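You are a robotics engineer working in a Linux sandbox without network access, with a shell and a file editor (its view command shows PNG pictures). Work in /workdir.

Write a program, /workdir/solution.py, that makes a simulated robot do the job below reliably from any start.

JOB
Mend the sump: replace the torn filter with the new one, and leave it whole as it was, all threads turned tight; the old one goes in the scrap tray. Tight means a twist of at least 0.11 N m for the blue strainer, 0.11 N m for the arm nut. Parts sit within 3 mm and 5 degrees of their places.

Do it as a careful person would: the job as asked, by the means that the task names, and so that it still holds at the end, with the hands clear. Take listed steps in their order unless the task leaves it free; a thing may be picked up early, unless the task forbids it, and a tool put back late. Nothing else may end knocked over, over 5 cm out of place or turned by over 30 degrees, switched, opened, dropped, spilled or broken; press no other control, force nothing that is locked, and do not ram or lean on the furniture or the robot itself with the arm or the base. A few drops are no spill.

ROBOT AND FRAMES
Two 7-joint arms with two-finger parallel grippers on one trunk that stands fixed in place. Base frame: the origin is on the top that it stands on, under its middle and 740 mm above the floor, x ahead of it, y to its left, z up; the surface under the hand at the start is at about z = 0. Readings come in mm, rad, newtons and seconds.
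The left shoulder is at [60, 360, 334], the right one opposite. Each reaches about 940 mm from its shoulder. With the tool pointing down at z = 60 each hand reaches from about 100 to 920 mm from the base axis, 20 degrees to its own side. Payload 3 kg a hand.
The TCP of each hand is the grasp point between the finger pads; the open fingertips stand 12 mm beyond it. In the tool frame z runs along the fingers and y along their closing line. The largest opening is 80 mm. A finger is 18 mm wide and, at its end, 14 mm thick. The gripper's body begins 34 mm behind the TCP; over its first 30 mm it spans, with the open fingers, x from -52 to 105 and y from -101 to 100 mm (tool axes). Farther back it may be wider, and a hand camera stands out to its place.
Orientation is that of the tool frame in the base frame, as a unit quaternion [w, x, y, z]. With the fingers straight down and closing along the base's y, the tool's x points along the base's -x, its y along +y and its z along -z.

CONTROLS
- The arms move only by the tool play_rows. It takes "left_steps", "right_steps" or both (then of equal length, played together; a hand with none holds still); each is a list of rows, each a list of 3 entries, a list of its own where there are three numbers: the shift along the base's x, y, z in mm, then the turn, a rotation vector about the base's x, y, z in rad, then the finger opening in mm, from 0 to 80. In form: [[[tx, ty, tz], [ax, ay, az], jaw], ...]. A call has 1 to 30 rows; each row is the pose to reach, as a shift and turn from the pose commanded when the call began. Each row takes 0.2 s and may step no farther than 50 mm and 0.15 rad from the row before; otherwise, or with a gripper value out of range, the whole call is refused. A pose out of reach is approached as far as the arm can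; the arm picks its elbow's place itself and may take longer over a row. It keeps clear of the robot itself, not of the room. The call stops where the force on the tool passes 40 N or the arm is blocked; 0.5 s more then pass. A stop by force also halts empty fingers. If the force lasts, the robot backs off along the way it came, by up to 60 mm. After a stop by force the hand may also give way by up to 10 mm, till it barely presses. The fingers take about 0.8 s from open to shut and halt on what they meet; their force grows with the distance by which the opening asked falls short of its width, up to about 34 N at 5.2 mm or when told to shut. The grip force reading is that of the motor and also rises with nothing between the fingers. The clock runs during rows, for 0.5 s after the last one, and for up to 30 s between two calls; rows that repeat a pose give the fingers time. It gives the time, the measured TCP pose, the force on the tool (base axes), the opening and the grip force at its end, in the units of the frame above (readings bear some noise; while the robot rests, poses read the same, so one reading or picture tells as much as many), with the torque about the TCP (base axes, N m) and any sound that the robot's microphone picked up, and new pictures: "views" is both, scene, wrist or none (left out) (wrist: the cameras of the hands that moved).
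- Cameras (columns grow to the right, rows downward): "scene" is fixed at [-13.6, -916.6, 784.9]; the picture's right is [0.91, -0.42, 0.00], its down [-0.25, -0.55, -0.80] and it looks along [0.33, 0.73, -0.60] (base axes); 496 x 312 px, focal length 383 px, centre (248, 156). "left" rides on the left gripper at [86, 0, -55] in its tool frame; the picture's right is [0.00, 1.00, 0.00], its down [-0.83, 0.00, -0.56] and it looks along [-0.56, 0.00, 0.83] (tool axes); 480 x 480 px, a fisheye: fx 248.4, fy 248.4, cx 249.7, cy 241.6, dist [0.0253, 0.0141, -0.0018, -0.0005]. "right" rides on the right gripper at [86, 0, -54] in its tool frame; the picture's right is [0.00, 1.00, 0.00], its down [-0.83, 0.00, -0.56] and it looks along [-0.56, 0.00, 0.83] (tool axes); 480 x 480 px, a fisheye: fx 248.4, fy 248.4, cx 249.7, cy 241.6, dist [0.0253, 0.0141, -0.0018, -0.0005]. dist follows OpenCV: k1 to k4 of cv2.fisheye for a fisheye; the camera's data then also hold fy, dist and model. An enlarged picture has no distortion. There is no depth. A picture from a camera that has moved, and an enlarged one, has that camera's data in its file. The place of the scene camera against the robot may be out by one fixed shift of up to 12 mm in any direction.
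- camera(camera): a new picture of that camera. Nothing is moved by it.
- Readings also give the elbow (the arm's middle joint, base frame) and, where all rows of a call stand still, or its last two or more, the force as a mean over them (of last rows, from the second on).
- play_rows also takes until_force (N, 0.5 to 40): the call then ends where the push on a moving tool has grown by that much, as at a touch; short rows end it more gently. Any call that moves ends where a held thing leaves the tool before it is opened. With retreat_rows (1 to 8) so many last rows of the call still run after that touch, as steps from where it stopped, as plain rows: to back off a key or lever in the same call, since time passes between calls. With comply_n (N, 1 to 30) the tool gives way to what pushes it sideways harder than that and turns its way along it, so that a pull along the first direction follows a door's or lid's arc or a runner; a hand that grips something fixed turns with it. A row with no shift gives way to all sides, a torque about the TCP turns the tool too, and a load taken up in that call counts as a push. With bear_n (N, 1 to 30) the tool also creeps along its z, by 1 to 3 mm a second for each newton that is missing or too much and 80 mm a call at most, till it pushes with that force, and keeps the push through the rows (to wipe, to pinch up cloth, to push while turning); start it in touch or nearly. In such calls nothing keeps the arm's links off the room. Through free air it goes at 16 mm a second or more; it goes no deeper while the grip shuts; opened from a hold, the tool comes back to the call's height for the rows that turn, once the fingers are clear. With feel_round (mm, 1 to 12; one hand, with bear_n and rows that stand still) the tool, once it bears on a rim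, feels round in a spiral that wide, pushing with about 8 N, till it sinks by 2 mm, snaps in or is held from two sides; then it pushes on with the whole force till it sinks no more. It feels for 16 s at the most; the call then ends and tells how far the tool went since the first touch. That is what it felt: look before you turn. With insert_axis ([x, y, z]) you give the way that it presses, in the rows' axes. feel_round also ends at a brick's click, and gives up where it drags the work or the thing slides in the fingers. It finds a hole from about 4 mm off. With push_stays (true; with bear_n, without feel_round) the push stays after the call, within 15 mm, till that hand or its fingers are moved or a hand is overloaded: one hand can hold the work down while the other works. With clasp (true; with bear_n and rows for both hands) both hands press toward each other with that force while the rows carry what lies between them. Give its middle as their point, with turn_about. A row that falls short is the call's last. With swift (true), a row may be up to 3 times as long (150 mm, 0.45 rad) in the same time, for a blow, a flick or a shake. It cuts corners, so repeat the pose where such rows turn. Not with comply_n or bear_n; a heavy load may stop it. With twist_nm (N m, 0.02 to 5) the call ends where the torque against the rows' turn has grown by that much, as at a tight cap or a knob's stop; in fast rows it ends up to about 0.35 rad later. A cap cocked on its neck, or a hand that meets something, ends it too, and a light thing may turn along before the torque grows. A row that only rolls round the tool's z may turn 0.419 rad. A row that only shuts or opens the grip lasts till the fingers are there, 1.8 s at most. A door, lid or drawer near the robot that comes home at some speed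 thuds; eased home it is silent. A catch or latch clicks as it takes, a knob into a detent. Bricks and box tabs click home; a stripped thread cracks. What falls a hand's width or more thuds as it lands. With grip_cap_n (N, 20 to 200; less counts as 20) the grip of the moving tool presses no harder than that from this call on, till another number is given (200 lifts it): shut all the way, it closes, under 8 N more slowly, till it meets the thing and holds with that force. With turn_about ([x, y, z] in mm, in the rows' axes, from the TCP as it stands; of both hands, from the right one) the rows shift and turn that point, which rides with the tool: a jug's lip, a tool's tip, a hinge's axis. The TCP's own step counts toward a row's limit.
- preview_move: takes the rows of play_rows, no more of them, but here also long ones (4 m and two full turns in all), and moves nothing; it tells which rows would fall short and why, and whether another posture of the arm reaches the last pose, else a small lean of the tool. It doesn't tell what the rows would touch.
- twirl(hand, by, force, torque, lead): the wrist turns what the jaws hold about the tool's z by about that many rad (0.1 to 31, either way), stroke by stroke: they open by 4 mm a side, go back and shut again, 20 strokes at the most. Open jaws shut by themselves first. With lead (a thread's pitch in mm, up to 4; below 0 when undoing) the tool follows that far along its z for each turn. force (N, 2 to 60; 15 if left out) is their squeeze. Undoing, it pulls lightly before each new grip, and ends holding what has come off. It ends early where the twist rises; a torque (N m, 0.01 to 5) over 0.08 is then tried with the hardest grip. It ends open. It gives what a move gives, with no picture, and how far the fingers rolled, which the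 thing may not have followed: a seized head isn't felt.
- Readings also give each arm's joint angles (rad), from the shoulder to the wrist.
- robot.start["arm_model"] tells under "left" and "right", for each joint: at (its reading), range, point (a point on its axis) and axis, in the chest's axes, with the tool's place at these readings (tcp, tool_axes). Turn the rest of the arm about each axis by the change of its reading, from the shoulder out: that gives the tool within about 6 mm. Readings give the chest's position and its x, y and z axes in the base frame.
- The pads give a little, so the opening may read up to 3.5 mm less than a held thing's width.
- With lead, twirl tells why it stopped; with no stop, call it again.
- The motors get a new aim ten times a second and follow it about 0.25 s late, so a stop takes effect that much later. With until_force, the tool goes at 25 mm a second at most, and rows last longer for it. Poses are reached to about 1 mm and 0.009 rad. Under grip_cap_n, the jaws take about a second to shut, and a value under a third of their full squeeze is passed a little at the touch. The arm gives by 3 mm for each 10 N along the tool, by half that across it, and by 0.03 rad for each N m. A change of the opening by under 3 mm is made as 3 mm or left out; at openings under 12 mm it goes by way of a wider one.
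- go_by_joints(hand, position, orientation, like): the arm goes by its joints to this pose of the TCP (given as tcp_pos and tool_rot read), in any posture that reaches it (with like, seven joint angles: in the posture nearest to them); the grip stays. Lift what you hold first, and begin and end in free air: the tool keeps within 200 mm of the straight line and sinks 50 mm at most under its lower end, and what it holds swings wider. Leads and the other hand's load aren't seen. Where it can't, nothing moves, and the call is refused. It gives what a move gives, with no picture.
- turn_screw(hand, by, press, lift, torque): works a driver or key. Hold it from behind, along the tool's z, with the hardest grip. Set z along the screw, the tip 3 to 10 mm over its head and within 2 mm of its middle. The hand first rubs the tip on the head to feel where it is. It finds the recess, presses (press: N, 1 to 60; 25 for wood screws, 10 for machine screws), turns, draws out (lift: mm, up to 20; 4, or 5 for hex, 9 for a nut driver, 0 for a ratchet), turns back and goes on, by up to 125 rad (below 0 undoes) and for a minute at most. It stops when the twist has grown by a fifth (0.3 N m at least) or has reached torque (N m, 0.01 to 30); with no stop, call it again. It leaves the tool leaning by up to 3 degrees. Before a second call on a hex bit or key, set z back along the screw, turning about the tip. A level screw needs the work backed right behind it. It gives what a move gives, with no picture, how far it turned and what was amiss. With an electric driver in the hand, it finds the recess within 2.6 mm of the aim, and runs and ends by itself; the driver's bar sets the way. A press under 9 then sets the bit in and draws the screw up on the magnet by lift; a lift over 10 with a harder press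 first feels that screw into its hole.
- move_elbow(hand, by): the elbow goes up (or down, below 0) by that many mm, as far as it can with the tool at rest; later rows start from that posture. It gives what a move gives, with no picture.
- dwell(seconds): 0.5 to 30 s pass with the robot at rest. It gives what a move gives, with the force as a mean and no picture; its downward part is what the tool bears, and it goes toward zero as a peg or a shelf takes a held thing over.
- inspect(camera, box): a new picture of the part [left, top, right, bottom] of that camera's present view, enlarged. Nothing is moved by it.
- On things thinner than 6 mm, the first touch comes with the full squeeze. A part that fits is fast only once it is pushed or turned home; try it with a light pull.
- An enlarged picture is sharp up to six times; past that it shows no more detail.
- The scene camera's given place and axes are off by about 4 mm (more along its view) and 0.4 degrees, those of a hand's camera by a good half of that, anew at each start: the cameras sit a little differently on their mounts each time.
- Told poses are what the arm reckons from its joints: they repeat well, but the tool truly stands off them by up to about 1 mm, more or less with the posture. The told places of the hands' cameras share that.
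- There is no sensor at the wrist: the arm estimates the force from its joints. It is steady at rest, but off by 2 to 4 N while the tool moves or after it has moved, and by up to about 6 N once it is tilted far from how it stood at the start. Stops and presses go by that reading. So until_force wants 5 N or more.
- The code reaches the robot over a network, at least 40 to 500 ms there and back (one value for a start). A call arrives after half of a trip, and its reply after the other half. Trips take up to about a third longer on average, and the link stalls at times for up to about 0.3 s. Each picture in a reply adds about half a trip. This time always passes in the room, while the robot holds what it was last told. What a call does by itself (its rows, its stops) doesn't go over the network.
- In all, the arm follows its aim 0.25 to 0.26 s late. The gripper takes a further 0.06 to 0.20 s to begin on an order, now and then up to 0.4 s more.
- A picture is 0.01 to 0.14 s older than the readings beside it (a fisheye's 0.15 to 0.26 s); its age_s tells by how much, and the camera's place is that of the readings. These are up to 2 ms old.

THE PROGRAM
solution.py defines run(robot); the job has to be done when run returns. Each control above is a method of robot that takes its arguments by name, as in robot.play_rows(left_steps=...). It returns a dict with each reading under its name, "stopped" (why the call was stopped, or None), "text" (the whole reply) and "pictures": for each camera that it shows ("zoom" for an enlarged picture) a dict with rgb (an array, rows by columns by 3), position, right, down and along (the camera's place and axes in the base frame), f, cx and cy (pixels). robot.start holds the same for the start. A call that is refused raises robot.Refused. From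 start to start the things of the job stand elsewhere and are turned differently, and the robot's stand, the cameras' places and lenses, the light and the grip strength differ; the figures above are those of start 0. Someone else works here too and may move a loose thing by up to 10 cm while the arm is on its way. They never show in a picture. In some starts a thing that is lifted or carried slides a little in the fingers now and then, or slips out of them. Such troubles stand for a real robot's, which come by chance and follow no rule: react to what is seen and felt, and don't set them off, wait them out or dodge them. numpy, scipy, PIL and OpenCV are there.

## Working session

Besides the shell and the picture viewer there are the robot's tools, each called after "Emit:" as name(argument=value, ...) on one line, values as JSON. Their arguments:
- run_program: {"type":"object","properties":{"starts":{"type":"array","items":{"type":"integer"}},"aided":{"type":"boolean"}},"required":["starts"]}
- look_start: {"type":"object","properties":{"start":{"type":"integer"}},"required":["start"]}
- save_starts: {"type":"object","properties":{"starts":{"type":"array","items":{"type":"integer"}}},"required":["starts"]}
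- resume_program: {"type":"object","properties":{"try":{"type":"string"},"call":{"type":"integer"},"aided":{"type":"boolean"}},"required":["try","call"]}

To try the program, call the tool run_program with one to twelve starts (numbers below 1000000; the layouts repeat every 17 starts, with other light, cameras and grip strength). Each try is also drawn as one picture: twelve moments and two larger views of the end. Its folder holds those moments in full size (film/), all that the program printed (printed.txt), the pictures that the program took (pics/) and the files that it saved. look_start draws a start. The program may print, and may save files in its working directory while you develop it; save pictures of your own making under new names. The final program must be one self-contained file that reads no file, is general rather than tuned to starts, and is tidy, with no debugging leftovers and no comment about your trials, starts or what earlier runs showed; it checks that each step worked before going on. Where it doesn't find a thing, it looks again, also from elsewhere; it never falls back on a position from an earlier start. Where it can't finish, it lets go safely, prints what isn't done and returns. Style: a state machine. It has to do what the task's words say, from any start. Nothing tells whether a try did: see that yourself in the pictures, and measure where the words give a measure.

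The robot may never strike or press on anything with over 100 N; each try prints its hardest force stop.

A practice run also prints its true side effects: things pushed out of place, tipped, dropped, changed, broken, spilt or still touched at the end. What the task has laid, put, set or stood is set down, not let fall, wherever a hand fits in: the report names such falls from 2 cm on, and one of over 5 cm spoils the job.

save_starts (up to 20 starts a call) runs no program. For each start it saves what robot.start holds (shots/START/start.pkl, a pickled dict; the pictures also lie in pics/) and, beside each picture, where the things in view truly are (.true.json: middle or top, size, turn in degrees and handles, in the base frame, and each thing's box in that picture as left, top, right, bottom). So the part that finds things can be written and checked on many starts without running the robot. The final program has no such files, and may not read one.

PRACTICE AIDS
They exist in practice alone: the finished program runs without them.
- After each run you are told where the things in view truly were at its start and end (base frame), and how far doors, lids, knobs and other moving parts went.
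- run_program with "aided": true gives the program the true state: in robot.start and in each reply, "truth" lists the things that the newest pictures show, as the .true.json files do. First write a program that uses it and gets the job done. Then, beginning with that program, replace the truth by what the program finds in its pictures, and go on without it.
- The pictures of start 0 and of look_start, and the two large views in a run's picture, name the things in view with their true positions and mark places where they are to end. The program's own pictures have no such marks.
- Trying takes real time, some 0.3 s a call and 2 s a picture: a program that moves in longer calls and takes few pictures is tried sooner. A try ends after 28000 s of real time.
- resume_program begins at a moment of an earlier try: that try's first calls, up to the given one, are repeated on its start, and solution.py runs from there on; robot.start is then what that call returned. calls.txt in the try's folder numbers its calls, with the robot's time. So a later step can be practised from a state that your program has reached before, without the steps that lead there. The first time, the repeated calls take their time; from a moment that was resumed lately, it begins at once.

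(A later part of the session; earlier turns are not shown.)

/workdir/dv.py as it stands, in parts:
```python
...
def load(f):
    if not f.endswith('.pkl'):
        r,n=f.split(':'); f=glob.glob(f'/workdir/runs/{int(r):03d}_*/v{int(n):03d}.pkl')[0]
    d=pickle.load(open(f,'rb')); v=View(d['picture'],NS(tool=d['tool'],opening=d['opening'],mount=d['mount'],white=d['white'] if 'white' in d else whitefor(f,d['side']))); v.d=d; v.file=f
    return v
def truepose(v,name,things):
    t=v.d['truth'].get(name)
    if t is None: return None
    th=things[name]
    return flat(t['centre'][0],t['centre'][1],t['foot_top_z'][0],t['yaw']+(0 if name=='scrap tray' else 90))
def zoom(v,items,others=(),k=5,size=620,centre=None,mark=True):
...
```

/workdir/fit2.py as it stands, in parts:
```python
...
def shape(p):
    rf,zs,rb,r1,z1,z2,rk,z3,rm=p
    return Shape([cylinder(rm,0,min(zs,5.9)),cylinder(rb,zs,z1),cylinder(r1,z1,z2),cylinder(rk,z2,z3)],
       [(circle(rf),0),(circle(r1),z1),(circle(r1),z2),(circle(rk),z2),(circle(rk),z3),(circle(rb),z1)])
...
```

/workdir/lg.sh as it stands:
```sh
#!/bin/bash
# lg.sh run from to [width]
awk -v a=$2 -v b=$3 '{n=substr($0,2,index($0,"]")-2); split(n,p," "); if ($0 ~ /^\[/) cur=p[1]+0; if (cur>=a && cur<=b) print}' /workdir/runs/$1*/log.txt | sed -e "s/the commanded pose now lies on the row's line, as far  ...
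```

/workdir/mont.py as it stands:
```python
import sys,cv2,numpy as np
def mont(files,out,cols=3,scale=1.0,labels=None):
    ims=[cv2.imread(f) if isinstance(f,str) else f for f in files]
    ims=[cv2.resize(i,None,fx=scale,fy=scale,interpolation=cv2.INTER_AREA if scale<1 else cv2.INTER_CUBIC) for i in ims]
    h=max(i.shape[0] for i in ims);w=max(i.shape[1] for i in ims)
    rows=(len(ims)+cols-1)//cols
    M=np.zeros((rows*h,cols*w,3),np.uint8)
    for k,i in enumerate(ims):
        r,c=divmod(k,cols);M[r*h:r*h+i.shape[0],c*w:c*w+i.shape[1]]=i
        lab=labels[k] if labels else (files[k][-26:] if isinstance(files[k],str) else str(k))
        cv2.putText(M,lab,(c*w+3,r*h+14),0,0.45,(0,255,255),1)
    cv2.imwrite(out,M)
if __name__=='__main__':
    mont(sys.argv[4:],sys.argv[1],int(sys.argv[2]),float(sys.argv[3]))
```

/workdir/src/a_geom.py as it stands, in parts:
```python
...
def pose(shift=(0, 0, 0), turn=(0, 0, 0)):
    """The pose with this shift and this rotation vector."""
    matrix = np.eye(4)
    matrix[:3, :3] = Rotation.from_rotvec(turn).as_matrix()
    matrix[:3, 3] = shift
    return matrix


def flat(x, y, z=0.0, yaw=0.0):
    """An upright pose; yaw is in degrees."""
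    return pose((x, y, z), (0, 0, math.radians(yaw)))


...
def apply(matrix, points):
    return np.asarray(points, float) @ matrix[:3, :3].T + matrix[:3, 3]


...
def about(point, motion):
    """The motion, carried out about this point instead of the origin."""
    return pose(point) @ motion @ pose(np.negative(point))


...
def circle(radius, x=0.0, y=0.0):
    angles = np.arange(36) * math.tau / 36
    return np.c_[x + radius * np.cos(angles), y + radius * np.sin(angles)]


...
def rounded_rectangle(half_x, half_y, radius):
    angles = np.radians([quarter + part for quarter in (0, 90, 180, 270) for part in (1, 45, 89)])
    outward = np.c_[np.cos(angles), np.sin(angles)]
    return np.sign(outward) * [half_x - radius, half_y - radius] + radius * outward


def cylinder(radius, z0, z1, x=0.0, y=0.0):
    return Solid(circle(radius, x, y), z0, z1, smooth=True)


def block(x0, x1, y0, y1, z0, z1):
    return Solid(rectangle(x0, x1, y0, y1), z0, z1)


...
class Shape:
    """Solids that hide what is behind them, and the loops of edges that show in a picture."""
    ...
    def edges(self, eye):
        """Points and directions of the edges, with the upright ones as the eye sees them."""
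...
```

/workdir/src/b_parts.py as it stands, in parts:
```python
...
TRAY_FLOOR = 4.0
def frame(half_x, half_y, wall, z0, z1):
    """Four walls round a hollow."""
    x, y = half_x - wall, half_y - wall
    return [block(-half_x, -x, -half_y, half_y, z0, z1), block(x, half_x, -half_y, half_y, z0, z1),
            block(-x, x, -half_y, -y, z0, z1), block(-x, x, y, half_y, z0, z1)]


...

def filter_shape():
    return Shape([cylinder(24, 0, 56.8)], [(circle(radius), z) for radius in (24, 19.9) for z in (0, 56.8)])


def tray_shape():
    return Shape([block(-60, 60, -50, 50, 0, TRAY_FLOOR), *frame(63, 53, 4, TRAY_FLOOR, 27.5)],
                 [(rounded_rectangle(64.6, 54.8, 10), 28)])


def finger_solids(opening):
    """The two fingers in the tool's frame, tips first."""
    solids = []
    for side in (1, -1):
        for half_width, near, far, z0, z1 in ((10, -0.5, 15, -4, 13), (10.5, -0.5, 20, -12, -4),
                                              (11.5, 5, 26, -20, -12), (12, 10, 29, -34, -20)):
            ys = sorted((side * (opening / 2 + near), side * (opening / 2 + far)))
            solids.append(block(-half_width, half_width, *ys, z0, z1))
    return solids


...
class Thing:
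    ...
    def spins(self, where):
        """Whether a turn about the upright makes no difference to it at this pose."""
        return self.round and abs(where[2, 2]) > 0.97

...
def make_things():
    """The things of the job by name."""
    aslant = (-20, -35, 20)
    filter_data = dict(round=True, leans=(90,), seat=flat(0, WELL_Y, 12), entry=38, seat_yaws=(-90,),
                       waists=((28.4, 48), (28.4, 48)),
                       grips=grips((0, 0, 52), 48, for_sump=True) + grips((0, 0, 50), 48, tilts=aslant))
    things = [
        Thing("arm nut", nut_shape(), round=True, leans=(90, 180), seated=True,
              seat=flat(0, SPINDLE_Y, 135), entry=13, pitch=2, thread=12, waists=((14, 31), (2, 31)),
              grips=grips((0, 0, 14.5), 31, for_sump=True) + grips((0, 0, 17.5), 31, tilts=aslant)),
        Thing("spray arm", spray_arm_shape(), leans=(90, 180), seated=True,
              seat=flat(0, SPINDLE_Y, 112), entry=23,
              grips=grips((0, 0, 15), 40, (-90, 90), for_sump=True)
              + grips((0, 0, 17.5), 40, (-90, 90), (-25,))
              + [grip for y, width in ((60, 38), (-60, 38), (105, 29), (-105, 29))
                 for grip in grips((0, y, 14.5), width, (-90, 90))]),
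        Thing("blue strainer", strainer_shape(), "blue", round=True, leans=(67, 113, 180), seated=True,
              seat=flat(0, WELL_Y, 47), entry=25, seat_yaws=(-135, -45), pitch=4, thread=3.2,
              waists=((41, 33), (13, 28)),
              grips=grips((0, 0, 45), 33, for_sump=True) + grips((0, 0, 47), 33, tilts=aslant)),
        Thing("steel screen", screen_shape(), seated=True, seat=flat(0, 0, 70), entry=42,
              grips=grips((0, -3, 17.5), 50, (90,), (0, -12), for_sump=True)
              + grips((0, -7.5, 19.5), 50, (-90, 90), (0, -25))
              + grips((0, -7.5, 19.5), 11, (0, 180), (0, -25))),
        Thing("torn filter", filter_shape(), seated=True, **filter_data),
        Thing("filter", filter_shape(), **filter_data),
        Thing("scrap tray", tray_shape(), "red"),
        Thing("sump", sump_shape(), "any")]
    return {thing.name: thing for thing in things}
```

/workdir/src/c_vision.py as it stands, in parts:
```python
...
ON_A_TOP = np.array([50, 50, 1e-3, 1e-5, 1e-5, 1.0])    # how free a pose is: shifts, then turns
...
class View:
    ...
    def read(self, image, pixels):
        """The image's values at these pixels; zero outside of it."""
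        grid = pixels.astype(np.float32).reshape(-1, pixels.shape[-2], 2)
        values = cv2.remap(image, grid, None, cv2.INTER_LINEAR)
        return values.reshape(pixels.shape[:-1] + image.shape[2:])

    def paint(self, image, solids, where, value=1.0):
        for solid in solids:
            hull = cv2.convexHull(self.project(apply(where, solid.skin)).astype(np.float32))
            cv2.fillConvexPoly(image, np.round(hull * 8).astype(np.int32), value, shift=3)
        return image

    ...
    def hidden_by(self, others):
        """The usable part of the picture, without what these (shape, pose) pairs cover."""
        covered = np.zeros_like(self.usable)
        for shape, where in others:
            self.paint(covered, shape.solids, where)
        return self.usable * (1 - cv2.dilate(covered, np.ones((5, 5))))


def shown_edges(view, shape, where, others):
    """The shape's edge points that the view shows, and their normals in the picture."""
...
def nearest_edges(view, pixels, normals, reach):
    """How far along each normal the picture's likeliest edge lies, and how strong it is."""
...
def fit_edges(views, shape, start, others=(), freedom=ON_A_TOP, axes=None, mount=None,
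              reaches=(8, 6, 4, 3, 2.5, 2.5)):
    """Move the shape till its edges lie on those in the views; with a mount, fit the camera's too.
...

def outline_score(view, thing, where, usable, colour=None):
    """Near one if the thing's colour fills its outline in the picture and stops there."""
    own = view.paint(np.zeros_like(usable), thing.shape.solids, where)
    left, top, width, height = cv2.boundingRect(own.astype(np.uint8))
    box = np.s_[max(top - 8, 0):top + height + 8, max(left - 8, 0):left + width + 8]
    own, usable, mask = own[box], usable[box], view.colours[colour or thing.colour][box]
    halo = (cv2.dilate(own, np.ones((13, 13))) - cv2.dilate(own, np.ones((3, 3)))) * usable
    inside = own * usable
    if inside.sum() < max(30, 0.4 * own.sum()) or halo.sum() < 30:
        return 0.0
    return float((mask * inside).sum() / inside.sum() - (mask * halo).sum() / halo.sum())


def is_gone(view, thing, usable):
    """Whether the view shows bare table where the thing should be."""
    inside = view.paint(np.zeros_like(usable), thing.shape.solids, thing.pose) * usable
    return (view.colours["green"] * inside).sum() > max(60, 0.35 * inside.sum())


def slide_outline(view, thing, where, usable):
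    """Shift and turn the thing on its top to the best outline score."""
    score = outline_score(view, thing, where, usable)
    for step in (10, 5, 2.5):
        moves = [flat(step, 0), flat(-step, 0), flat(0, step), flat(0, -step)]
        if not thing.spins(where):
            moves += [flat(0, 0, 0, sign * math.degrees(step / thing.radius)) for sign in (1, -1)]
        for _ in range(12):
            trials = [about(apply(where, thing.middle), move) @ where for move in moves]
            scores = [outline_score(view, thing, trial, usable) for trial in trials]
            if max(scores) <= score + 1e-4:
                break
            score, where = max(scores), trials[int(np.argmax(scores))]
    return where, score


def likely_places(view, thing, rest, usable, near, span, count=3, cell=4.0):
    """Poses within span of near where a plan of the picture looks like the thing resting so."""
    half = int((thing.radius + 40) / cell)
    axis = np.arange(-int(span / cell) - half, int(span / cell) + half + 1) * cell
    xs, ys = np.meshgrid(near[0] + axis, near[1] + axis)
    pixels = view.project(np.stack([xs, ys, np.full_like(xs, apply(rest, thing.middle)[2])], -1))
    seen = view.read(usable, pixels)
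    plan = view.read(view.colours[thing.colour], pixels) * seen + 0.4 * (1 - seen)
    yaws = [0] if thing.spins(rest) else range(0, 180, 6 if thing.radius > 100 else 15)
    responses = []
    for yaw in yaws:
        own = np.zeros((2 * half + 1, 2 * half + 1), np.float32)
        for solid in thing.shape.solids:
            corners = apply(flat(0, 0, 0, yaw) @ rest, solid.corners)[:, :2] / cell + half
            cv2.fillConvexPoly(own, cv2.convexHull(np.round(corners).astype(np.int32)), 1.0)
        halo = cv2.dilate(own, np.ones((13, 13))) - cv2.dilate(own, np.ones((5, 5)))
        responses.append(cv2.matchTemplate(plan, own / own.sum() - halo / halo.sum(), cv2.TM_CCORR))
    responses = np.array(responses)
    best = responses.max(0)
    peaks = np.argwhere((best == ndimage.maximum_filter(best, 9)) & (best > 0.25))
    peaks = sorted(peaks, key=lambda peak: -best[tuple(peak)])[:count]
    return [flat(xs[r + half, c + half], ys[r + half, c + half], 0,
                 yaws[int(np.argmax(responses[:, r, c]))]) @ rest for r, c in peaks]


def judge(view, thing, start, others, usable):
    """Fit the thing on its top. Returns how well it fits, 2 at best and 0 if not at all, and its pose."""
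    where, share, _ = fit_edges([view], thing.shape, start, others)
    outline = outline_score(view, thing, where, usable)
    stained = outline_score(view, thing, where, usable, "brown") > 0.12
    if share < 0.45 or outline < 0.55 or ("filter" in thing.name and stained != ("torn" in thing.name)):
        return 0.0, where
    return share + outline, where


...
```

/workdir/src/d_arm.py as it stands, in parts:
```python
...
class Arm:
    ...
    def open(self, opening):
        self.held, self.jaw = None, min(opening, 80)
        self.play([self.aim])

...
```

```bash
cd /workdir && ./lg.sh 025_start41 360 392 200 | sed 's/ J \[[^]]*\]//' ; ./lg.sh 025_start41 460 476 200 | sed 's/ J \[[^]]*\]//'; ./lg.sh 025_start35 148 160 200 | sed 's/ J \[[^]]*\]//'
```

```text
[360 602.5] follow l 2 (529.1 -169.3 70.5 y-78.8 l0.5) F [0.3,0.2,0.6] Tz 0.0 o 52.5 
[361 605.1] feel l 10 {uf: 7.0} (529.4 -168.9 45.0 y-78.8 l0.5) F [0.5,-0.2,1.4] Tz -0.06 o 52.5 
[362 607.0] shut_on l 2 (529.4 -168.9 45.1 y-78.8 l0.5) F [0.46,-0.12,1.38] Tz -0.06 o 32.3 
[363 607.0] photo grasp<fetch<put_in blue strainer believed (529.1 -168.7 0.1 y-78.8 l0.5) TRUE [529.0,-170.0,25.0] y-124.0 t0 [0.0,50.0]
[363 607.0] seen_in_hand [.,left] -> [(529.3 -170.3 -0.4 y-78.8 l1.5),0.68] 0.0s
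[364 609.2] feel l 7 {uf: 20} (529.3 -168.8 57.3 y-78.8 l0.5) F [0.4,-1.1,-0.8] Tz 0.04 o 32.3 
[364 609.2] fetch [blue strainer:None,(369.9 -160.1 47.0 y0.0 l0.0)] -> left 0.6s
[366 612.9] follow l 14 (369.9 -159.7 132.3 y-45.2 l0.3) F [0.58,-0.02,1.36] Tz 0.02 o 32.3 
[367 612.9] photo check_grip<line_up<insert blue strainer believed (369.7 -159.8 87.3 y-45.2 l0.3) TRUE [370.0,-160.0,112.0] y-90.0 t0 [87.0,138.0]
[367 612.9] seen_in_hand [.,left] -> [(369.5 -160.8 86.5 y-45.2 l1.2),0.49] 0.1s
[367 612.9] fit_sump [[.],(370.0 -200.1 -0.0 y0.0 l0.0),[[.,(370.0 -161.0 86.5 y-45.2 l0.3)]]] -> [(369.9 -199.7 0.0 y0.1 l0.3),0.90,None] 0.0s
[367 612.9] line_up [left,(0.0 40.0 50.2 y-45.0 l0.0)] -> (369.5 -158.2 96.0 y-45.0 l180.0) 0.2s
[368 614.2] follow l 2 (369.6 -158.4 132.4 y-45.2 l0.2) F [0.4,0.0,0.1] Tz -0.02 o 32.3 
[369 615.9] feel l 5 {uf: 7.0} (369.1 -158.4 122.6 y-45.2 l0.3) F [0.2,0.9,1.0] Tz 0.01 o 32.3 
[370 618.6] feel l 12 {uf: 7.0} (369.3 -158.4 96.7 y-45.2 l0.3) F [-0.3,-0.4,1.6] Tz -0.07 o 32.3 ["row 10: FORCE; "]
[370 618.6] insert [left] -> None 0.3s
[371 621.4] screw l 11 {'twist_nm': 0.35} (371.6 -159.0 96.7 y-135.0 l0.4) F [-1.4,0.2,3.0] Tz -0.09 o 32.3 
[372 623.0] feel l 5 {uf: 9} (371.3 -159.3 103.5 y-135.3 l0.5) F [-1.1,-0.2,-0.4] Tz -0.05 o 32.3 
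[372 623.0] PRINT Trouble: the blue strainer didn't take its thread.
[372 623.0] STATE RECOVER 
[373 625.6] feel l 10 {uf: 20} (371.9 -159.9 128.6 y-135.3 l0.5) F [-0.4,-0.4,-1.4] Tz -0.07 o 32.3 
[373 625.6] spot [blue strainer:None,(0.0 0.0 0.0 y0.0 l0.0),[<left None inf>],[ 371.9 -159.7 128.7],[[370. 30. 0.]]] -> (530.0 -170.0 0.0 y0.0 l0.0) 0.1s
[375 630.0] follow l 17 (529.8 -168.0 265.0 y-78.8 l0.2) F [0.06,0.51,0.77] Tz -0.1 o 32.3 
[376 630.0] photo check_grip<set_down<put_aside blue strainer believed (529.2 -169.2 219.2 y-78.8 l0.2) TRUE [530.0,-170.0,245.0] y-126.0 t3 [218.0,271.0]
[376 630.0] seen_in_hand [.,left] -> [(530.0 -172.6 218.7 y-78.8 l4.2),0.65] 0.0s
[377 636.9] feel l 30 {uf: 7.0} (529.7 -169.0 115.2 y-79.0 l0.3) F [-0.7,-0.3,1.1] Tz -0.08 o 32.3 
[378 641.5] feel l 20 {uf: 7.0} (530.6 -168.6 46.2 y-79.0 l0.3) F [-0.3,0.2,1.8] Tz -0.05 o 32.3 ["row 20: FORCE; "]
[379 642.5] open l 1 (530.6 -168.6 46.1 y-79.0 l0.3) F [-0.21,-0.03,1.61] Tz -0.04 o 45.5 
[380 643.7] feel l 3 {uf: 5} (530.6 -168.5 42.2 y-78.8 l0.3) F [0.3,-0.7,2.6] Tz 0.02 o 45.5 
[381 644.9] open l 1 (530.5 -168.5 42.1 y-78.9 l0.2) F [0.23,-0.66,2.06] Tz 0.02 o 59.4 
[382 647.9] feel l 12 {uf: 12} (530.3 -168.4 74.3 y-78.8 l0.3) F [0.6,0.2,-0.3] Tz -0.1 o 59.4 
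[384 650.4] follow l 8 (530.0 -168.7 264.7 y-78.8 l0.3) F [-0.92,0.69,0.24] Tz -0.12 o 59.4 
[385 650.4] photo sight<set_down<put_aside
[385 650.4] sight [left,blue strainer:(530.3 -171.6 0.0 y-123.0 l0.0)] -> None 0.1s TRUE [530.0,-172.0,25.0] y-125.0 t0 [0.0,50.0]
[385 650.4] set_down [left,(530.0 -170.0 0.0 y0.0 l0.0)] -> None 0.4s
[385 650.4] STATE PUT_IN blue strainer
[385 650.4] plan [blue strainer:(530.3 -171.6 0.0 y-123.0 l0.0),(369.9 -160.1 47.0 y0.0 l0.0),True] -> [<left (530.3 -171.6 45.0 y-78.5 l0.0) 0.01>,None] 0.0s
[387 652.1] follow l 3 (529.8 -171.1 264.6 y-78.8 l0.3) F [0.34,1.27,0.16] Tz -0.14 o 52.5 
[388 652.1] photo sight<approach<fetch
[388 652.1] sight [left,blue strainer:(530.0 -171.3 0.0 y-175.6 l0.0)] -> None 0.1s TRUE [530.0,-172.0,25.0] y-125.0 t0 [0.0,50.0]
[390 653.6] follow l 2 (529.8 -171.1 264.6 y-78.8 l0.3) F [0.47,1.27,0.09] Tz -0.14 o 52.5 
[391 653.6] photo sight<approach<fetch
[391 653.6] sight [left,blue strainer:(530.1 -171.2 0.0 y135.7 l0.0)] -> None 0.1s TRUE [530.0,-172.0,25.0] y-125.0 t0 [0.0,50.0]
[392 656.9] follow l 12 (529.9 -170.6 70.3 y-78.8 l0.2) F [0.3,0.8,1.0] Tz -0.12 o 52.5 
[460 750.7] photo put_in<work<work
[460 750.7] is_in_seat [.,spray arm:(370.0 -245.1 112.0 y0.0 l0.0)] -> True 0.0s TRUE [371.0,-245.0,123.0] y-90.0 t0 [112.0,134.0]
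[460 750.7] STATE PUT_IN arm nut
[460 750.7] plan [arm nut:(190.8 -130.0 0.0 y-162.3 l0.0),(370.0 -245.1 135.0 y0.0 l0.0),True] -> [<left (190.8 -130.0 14.5 y-120.0 l0.0) 0.00>,None] 0.0s
[462 754.5] follow l 13 (190.8 -130.4 124.6 y-120.0 l0.2) F [-0.34,-0.15,0.45] Tz -0.12 o 50.8 
[463 754.5] photo sight<approach<fetch
[463 754.5] sight [left,arm nut:(190.3 -130.1 0.0 y155.7 l0.0)] -> None 0.1s TRUE [191.0,-130.0,11.0] y-98.0 t0 [0.0,21.0]
[465 756.2] follow l 3 (190.6 -130.3 86.0 y-119.9 l0.3) F [0.36,0.61,0.95] Tz -0.05 o 50.8 
[466 756.2] photo sight<approach<fetch
[466 756.2] sight [left,arm nut:(190.5 -130.0 0.0 y120.6 l0.0)] -> None 0.1s TRUE [191.0,-130.0,11.0] y-98.0 t0 [0.0,21.0]
[467 758.1] follow l 5 (190.4 -129.9 41.3 y-120.0 l0.3) F [0.0,0.0,0.7] Tz -0.06 o 50.8 
[468 760.9] feel l 11 {uf: 7.0} (190.8 -130.0 14.4 y-119.9 l0.3) F [-0.2,0.4,0.4] Tz -0.08 o 50.8 
[469 762.5] shut_on l 2 (190.9 -129.9 14.4 y-119.9 l0.3) F [-0.27,0.47,0.36] Tz -0.08 o 0.0 
[469 762.5] PRINT Trouble: the fingers didn't get hold of the arm nut.
[469 762.5] STATE RECOVER 
[470 765.5] feel l 12 {uf: 12} (190.7 -129.7 46.5 y-119.9 l0.3) F [-0.9,-0.2,-0.2] Tz -0.16 o 0.0 
[470 765.5] STATE PUT_IN arm nut
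[470 765.5] plan [arm nut:(190.5 -130.0 0.0 y120.6 l0.0),(370.0 -245.1 135.0 y0.0 l0.0),True] -> [<left (190.5 -130.0 14.5 y-120.1 l0.0) 0.00>,None] 0.0s
[472 767.4] follow l 5 (190.6 -129.8 124.5 y-120.0 l0.1) F [-0.67,0.66,-0.19] Tz -0.1 o 51.5 
[473 767.4] photo sight<approach<fetch
[473 767.4] locate [.,arm nut:(134.5 -109.7 0.0 y-25.7 l0.0),[ 190.5 -130. 0. ],130,[]] -> True 0.0s TRUE [134.0,-110.0,11.0] y-96.0 t0 [0.0,21.0]
[473 767.4] sight [left,arm nut:(134.5 -109.7 0.0 y-54.4 l0.0)] -> None 0.1s TRUE [134.0,-110.0,11.0] y-96.0 t0 [0.0,21.0]
[473 767.4] plan [arm nut:(134.5 -109.7 0.0 y-54.4 l0.0),(370.0 -245.1 135.0 y0.0 l0.0),True] -> [<left (134.5 -109.7 14.5 y-81.0 l0.0) 0.02>,None] 0.0s
[475 770.2] follow l 8 (134.5 -109.5 124.3 y-80.9 l0.3) F [1.36,0.4,0.31] Tz -0.09 o 51.5 
[476 770.2] photo sight<approach<fetch
[476 770.2] sight [left,arm nut:(134.4 -109.9 0.0 y-60.6 l0.0)] -> None 0.1s TRUE [134.0,-110.0,11.0] y-96.0 t0 [0.0,21.0]
[148 257.6] feel r 11 {uf: 7.0} (371.3 -144.2 127.2 y89.8 l0.3) F [-0.2,0.2,0.9] Tz 0.11 o 60.3 
[149 259.2] shut_on r 2 (371.1 -144.2 127.1 y89.8 l0.3) F [-0.38,0.87,0.91] Tz 0.12 o 39.8 
[150 262.7] feel r 14 {uf: 20} (370.7 -144.6 170.9 y89.8 l0.3) F [-0.1,0.2,-1.6] Tz -0.13 o 39.8 
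[150 262.7] fetch [spray arm:None] -> right 0.2s
[150 262.7] spot [spray arm:None,(0.0 0.0 0.0 y-90.0 l0.0),[<right None inf>],[ 371. -144.4 171. ],[[370. 130. 0.]]] -> (190.0 50.0 0.0 y-0.0 l0.0) 0.2s
[152 264.9] follow r 17 (295.5 -64.2 178.3 y90.0 l0.2) F [-0.6,-0.1,0.0] Tz -0.03 o 8.8 ['row 6: the held thing left the tool; the commanded pose is now the measured 
[153 267.6] after_slip r 0 {'seconds': 2} (295.6 -64.2 178.2 y90.0 l0.2) F [0.34,0.41,0.41] Tz -0.04 o 0.0 
[153 267.6] PRINT Trouble: the spray arm slipped in the right hand.
[153 267.6] STATE RECOVER 
[154 270.7] feel r 12 {uf: 12} (295.4 -64.5 210.7 y90.0 l0.2) F [0.8,0.2,-0.3] Tz -0.02 o 0.0 
[154 270.7] STATE FIND spray arm
[156 272.4] follow r 3 (295.5 -64.1 250.1 y96.2 l0.3) F [0.12,0.86,-0.52] Tz -0.2 o 0.0 
[157 272.4] photo find<work<work
[157 272.4] locate [.,spray arm:(177.4 -76.9 -0.0 y32.2 l0.0),[295.6 -64.2 163.2],250,[]] -> True 0.4s TRUE [176.0,-77.0,11.0] y-58.0 t0 [0.0,22.0]
[157 272.4] STATE TAKE_OFF blue strainer
[157 272.4] plan [blue strainer:(370.0 -59.6 47.0 y0.1 l0.0),None,False] -> [<left (370.0 -59.6 92.0 y-134.9 l0.0) 0.02>,None] 0.0s
[159 277.5] follow r 16 (479.9 -359.9 450.0 y0.0 l0.3) F [-0.69,0.69,0.45] Tz -0.02 o 0.0 
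[160 281.6] swing r 0 (-117.4 -740.5 450.0 y-114.8 l0.3) F [1.5,0.8,0.9] Tz 0.02 o 0.0 
```

```bash
cd /workdir && cat > fit3.py <<'E'
from dv import *
import random; random.seed(1)
T=make_things()
def opt(shape,p,data,steps=(.8,.4,.2)):
    def score(p,keep=False):
        S=shape(p); out=[]
        for i,(v,w,fr,ax,o) in enumerate(data):
            w2,sh,_=fit_edges([v],S,w,o,fr,ax,reaches=(5,3,2.5))
            pts,px,n=shown_edges(v,S,w2,o); off,st=nearest_edges(v,px,n,2.5)
            out.append(np.mean(np.exp(-off**2/1.0)*np.minimum(st/.06,1)) if not keep else sh)
            if keep: data[i]=(v,w2,fr,ax,o)
        return np.array(out)
    p=np.array(p,float); print(score(p,True).round(2)); best=score(p).mean(); print(best)
    for step in steps:
        for i in range(len(p)):
            for sg in (1,-1):
                while True:
                    q=p.copy(); q[i]+=sg*step; s=score(q).mean()
                    if s>best+2e-4: best,p=s,q
                    else: break
        print(p.round(1),best,score(p,True).round(2),flush=True)
    return p
F=[f for f in sorted(glob.glob('runs/025_start3[4-9]/v*.pkl')+glob.glob('runs/025_start4[13]/v*.pkl')+glob.glob('runs/024_*/v*.pkl'))]; random.shuffle(F)
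D=[(f,pickle.load(open(f,'rb'))) for f in F]; D=[(f,{k:x for k,x in d.items() if k!='picture'}) for f,d in D]
ims=[]
def fshape(p):
    rt,rb,ri,h=p
    return Shape([cylinder(min(rt,rb),0,h)],[(circle(rt),h),(circle(ri),h),(circle(rb),0)])
data=[]
for f,d in D:
    if d['held'] in('filter','torn filter') and len(data)<16: v=load(f); data.append((v,v.tool@d['grip'],np.array([2,.7,2,.003,.003,.02]),v.tool,()))
for f,d in D:
    if not d['held'] and d['state']=='PUT_IN filter' and d['callers'][0]=='sight' and len(data)<28: data.append((load(f),d['poses']['filter'],ON_A_TOP,None,()))
p=opt(fshape,[24,24,19.9,56.8],data); ims+=[zoom(v,[(fshape(p),w)],k=2.8,size=520) for v,w,*_ in (data[0],data[1],data[17])]
def tshape(p):
    x,y,r,z=p
    return Shape([block(-60, 60, -50, 50, 0, TRAY_FLOOR), *frame(63, 53, 4, TRAY_FLOOR, z-.5)],[(rounded_rectangle(x,y,r),z)])
data=[]
for f,d in D:
    if d['callers'][0]=='sight' and d['callers'][1] in('scrap','check') and len(data)<24:
        v=load(f); o=[(T['torn filter'].shape,v.tool@d['grip'] if d['held'] else d['poses']['torn filter'])]; data.append((v,truepose(v,'scrap tray',T),np.array([.7,.7,1e-3,1e-5,1e-5,.01]),None,o))
p=opt(tshape,[64.6,54.8,10,28],data,(1.6,.8,.4)); ims+=[zoom(v,[(tshape(p),w)],o,k=2.6,size=520) for v,w,_,_,o in data[:3]]
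print([(w[:2,3]-v.d['truth']['scrap tray']['centre'][:2]).round(1) for v,w,*_ in data], data[0][0].d['truth']['scrap tray'])
cv2.imwrite('/tmp/m.png',np.vstack([np.hstack(ims[i:i+3]) for i in range(0,len(ims),3)]))
E
time python3 fit3.py
```

```text
[0.78 0.79 0.7  0.94 0.92 0.84 0.75 0.66 0.78 0.83 0.82 0.86 0.76 0.8
 0.7  0.63 0.87 0.79 0.61 0.98 0.65 0.43 0.67 0.91 0.93 0.81 0.96 0.88]
0.6938313022954391
[24.  24.  19.9 56. ] 0.7002939008002108 [0.69 0.74 0.76 0.97 0.9  0.85 0.67 0.65 0.78 0.81 0.65 0.69 0.73 0.74
 0.62 0.7  0.88 0.96 0.65 0.97 0.9  0.96 0.99 0.91 0.95 0.91 0.94 0.88]
[24.4 24.  19.9 56. ] 0.7183184222548828 [0.74 0.79 0.75 0.98 0.95 0.86 0.72 0.64 0.78 0.87 0.74 0.79 0.78 0.81
 0.64 0.62 0.89 0.94 0.62 0.98 0.84 0.96 0.94 0.93 0.93 0.91 0.93 0.9 ]
[24.2 23.8 19.9 56.4] 0.7407104416872735 [0.89 0.89 0.82 0.98 0.93 0.93 0.78 0.71 0.9  0.9  0.85 0.9  0.86 0.92
 0.79 0.65 0.89 0.95 0.61 0.94 0.84 0.97 0.89 0.94 0.9  0.88 0.96 0.89]
[0.59 0.64 0.8  0.65 0.72 0.79 0.5  0.51 0.66 0.75 0.63 0.41 0.63 0.4
 0.73 0.86 0.61 0.69 0.51 0.56 0.73 0.6  0.54 0.7 ]
0.57565221315343
[64.6 54.8 11.6 24.8] 0.6871256283607302 [0.71 0.7  0.9  0.75 0.77 0.65 0.71 0.61 0.75 0.78 0.85 0.78 0.88 0.75
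 0.75 0.93 0.9  0.73 0.8  0.83 0.83 0.83 0.81 0.8 ]
[64.6 54.8 10.8 24. ] 0.6988495745831512 [0.72 0.7  0.91 0.78 0.79 0.66 0.73 0.66 0.79 0.74 0.85 0.77 0.86 0.74
 0.75 0.89 0.91 0.81 0.81 0.87 0.88 0.84 0.82 0.82]
[65.  54.8 10.8 23.2] 0.7221486495016478 [0.78 0.75 0.9  0.8  0.82 0.65 0.76 0.64 0.82 0.79 0.85 0.79 0.86 0.77
 0.8  0.94 0.85 0.84 0.85 0.84 0.9  0.84 0.83 0.84]
[array([-0.3, -0.9]), array([-0.6, -0.9]), array([ 0.4, -0.4]), array([ 0.3, -1.7]), array([ 1.5, -1. ]), array([-0.5, -0.5]), array([-0.1, -0.9]), array([ 1.2, -0. ]), array([ 2.8, -0.6]), array([-0.3, -0.5]), array([ 1.1, -0.2]), array([ 0.8, -1. ]), array([ 1.1, -0.2]), array([ 0.8, -0.9]), array([1.1, 0.1]), array([ 0.7, -1.3]), array([ 0.4, -0.4]), array([ 0.5, -1.4]), array([-0. , -1.7]), array([ 1.4, -0.2]), array([0.1, 0.5]), array([ 1.5, -0.3]), array([ 0. , -1.6]), array([-0.8, -0.4])] {'name': 'scrap tray', 'centre': [506.0, -351.0, 14.0], 'size': [130.0, 110.0, 28.0], 'yaw': -92.0, 'tilt': 0, 'foot_top_z': [0.0, 28.0]}
real	0m13.571s
user	0m12.585s
sys	0m0.571s
```

View /tmp/m.png

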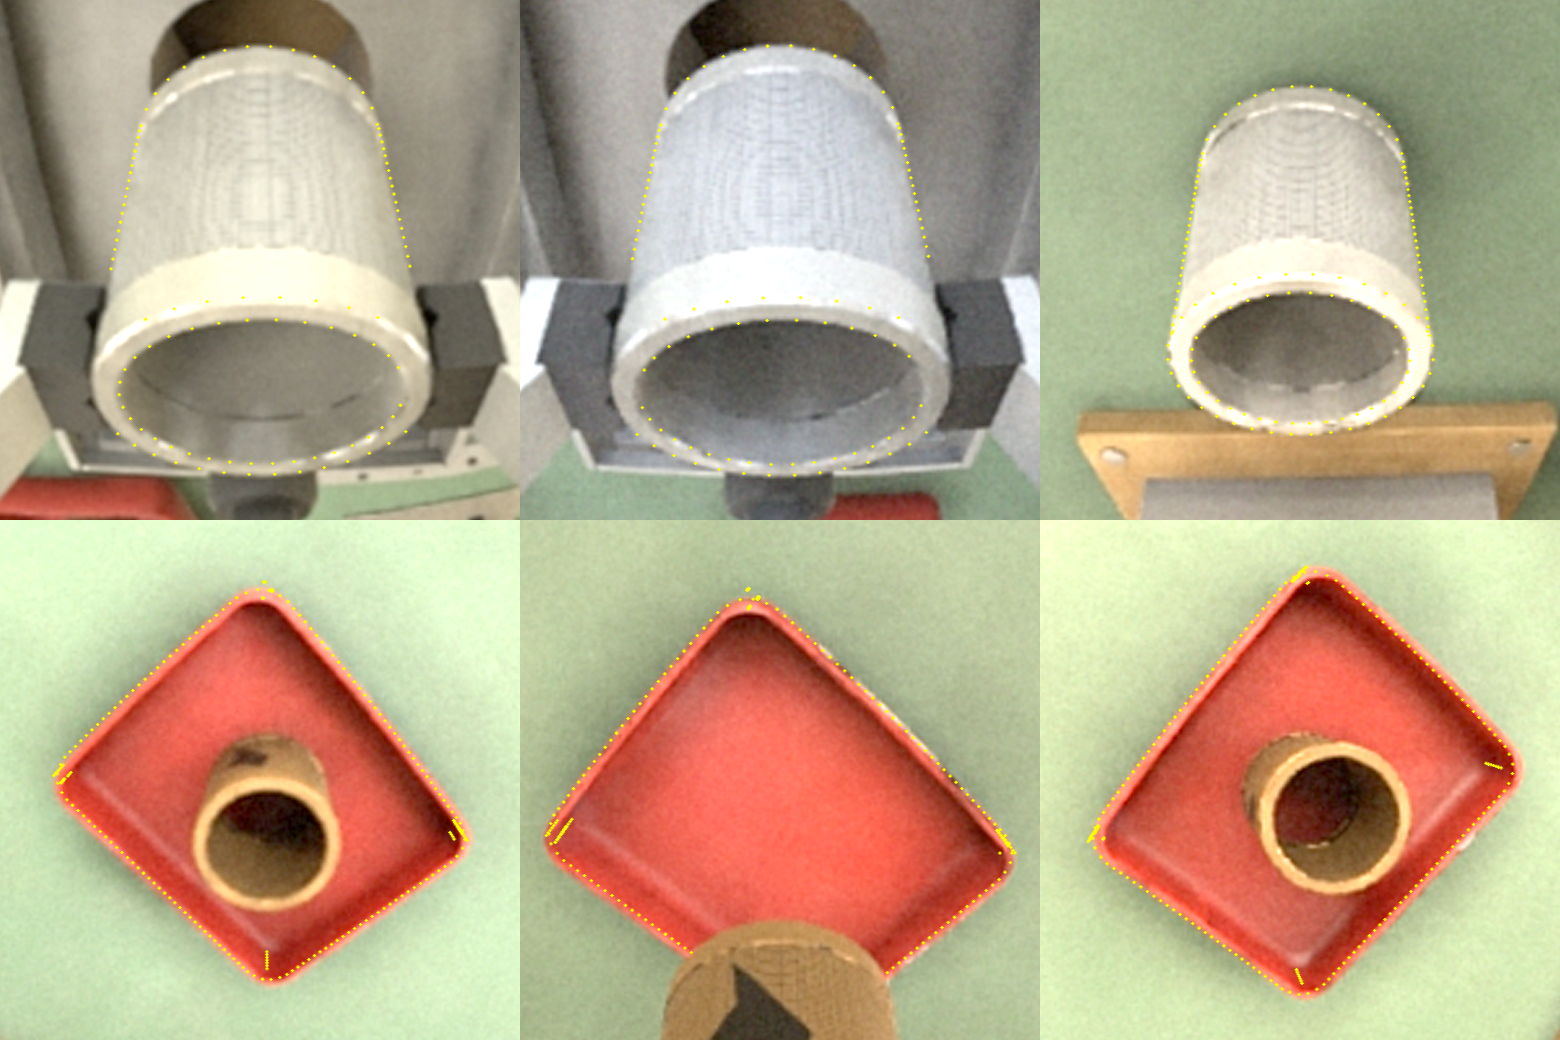

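```bash
cd /workdir && python3 - <<'E'
def edit(p,*pairs):
    s=open(p).read()
    for a,b in pairs:
        if isinstance(a,tuple):
            i=s.index(a[0]); j=s.index(a[1],i) if a[1] else len(s); s=s[:i]+b+s[j:]
        else:
            assert a in s,(p,a); s=s.replace(a,b)
    open(p,'w').write(s)
open('/workdir/ed.py','w').write('''def edit(p,*pairs):
    s=open(p).read()
    for a,b in pairs:
        if isinstance(a,tuple):
            i=s.index(a[0]); j=s.index(a[1],i) if a[1] else len(s); s=s[:i]+b+s[j:]
        else:
            assert a in s,(p,a); s=s.replace(a,b)
    open(p,'w').write(s)
''')
edit('src/b_parts.py',
 (('def filter_shape','def finger_solids'),'''def filter_shape():
    rings = ((23.8, 0), (19.9, 0), (24.1, 56.4), (19.9, 56.4))
    return Shape([cylinder(23.9, 0, 56.4)], [(circle(radius), z) for radius, z in rings])


def tray_shape():
    return Shape([block(-60, 60, -50, 50, 0, TRAY_FLOOR), *frame(63, 53, 4, TRAY_FLOOR, 23)],
                 [(rounded_rectangle(65, 54.8, 10.8), 23.4)])


'''),
 ('aslant = (-20, -35, 20)','aslant = (-20, -35, -50, -65, 20, 35)'),
 ('waists=((28.4, 48), (28.4, 48))','waists=((28.2, 48), (28.2, 48))'),
 ('waists=((41, 33), (13, 28))','waists=((41, 33), (15, 32))'),
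)
edit('src/c_vision.py',
 (('def outline_score','def is_gone'),'''def outline_score(view, shape, where, usable, colour):
    """Near one if this colour fills the shape's outline in the picture and stops there."""
    own = view.paint(np.zeros(usable.shape, np.uint8), shape.solids, where)
    left, top, width, height = cv2.boundingRect(own)
    box = np.s_[max(top - 8, 0):top + height + 8, max(left - 8, 0):left + width + 8]
    own, usable, mask = own[box], usable[box], view.colours[colour][box]
    halo = (cv2.dilate(own, np.ones((13, 13))) - cv2.dilate(own, np.ones((3, 3)))) * usable
    inside = own * usable
    if inside.sum() < max(30, 0.4 * own.sum()) or halo.sum() < 30:
        return None
    return float((mask * inside).sum() / inside.sum() - (mask * halo).sum() / halo.sum())


'''),
 (('def slide_outline','def likely_places'),''),
 (('def judge',None),'''class Search:
    """The search for a thing in some views, among other things that may hide it."""

    def __init__(self, views, thing, others):
        self.views, self.thing, self.others = views, thing, others
        self.usable = [view.hidden_by(other for other in others if other[0].hollow is False) for view in views]

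    def outline(self, where, colour=None):
        """The outline score, as a mean over the views that show the thing at where."""
        scores = [outline_score(view, self.thing.shape, where, usable, colour or self.thing.colour)
                  for view, usable in zip(self.views, self.usable)]
        return np.mean([score for score in scores if score is not None] or [0.0])

    def turned(self, where, degrees):
        return about(apply(where, self.thing.middle), flat(0, 0, 0, degrees)) @ where

    def slide(self, where, steps=(10, 5, 2.5)):
        """Shift and turn the thing on its top to the best outline score. Returns that and the pose."""
        score = self.outline(where)
        for step in steps:
            for _ in range(12):
                trials = [flat(x, y) @ where for x, y in ((step, 0), (-step, 0), (0, step), (0, -step))]
                if not self.thing.spins(where):
                    trials += [self.turned(where, math.degrees(arc / self.thing.radius)) for arc in (step, -step)]
                scores = [self.outline(trial) for trial in trials]
                if max(scores) <= score + 1e-4:
                    break
                score, where = max(scores), trials[int(np.argmax(scores))]
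        return score, where

    def judge(self, start, **options):
        """Fit the thing's edges. Returns how well it then fits, 2 at best, and its pose."""
        where, share, _ = fit_edges(self.views, self.thing.shape, start, self.others, **options)
        stained = self.outline(where, "brown") > 0.12
        if share < 0.4 or ("filter" in self.thing.name and stained != ("torn" in self.thing.name)):
            return 0.0, where
        return share + self.outline(where), where

    def on_table(self, near, span, rest):
        """(quality, pose) for the places within span of near where the thing may be resting so."""
        guesses = [self.slide(guess) for view, usable in zip(self.views, self.usable)
                   for guess in likely_places(view, self.thing, rest, usable, near, span)]
        found, tried = [], []
        for score, guess in sorted(guesses, key=lambda entry: -entry[0]):
            middle = apply(guess, self.thing.middle)
            if score > 0.45 and all(np.linalg.norm(middle - other) > 20 for other in tried):
                tried.append(middle)
                turns = [0] if self.thing.spins(rest) else range(0, 360, 45 if self.thing.radius < 50 else 180)
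                found += [self.judge(self.slide(self.turned(guess, turn), (2.5,))[1]) for turn in turns]
        return found
'''),
 ('def paint(self, image, solids, where, value=1.0):','def paint(self, image, solids, where, value=1):'),
)
E
sed -i 's/view.hidden_by(other for other in others if other\[0\].hollow is False) for view in views\]/view.hidden_by(others) for view in views]/' src/c_vision.py; grep -n "hidden_by" src/*.py
```

```text
src/c_vision.py:92:    def hidden_by(self, others):
src/c_vision.py:225:        self.usable = [view.hidden_by(others) for view in views]
src/f_scout.py:113:        return view.hidden_by([other for other in others if other[0] is not self.tray.shape])
src/f_scout.py:151:                if is_gone(view, thing, view.hidden_by(self.bench.placed(thing) + arm.load())):
```

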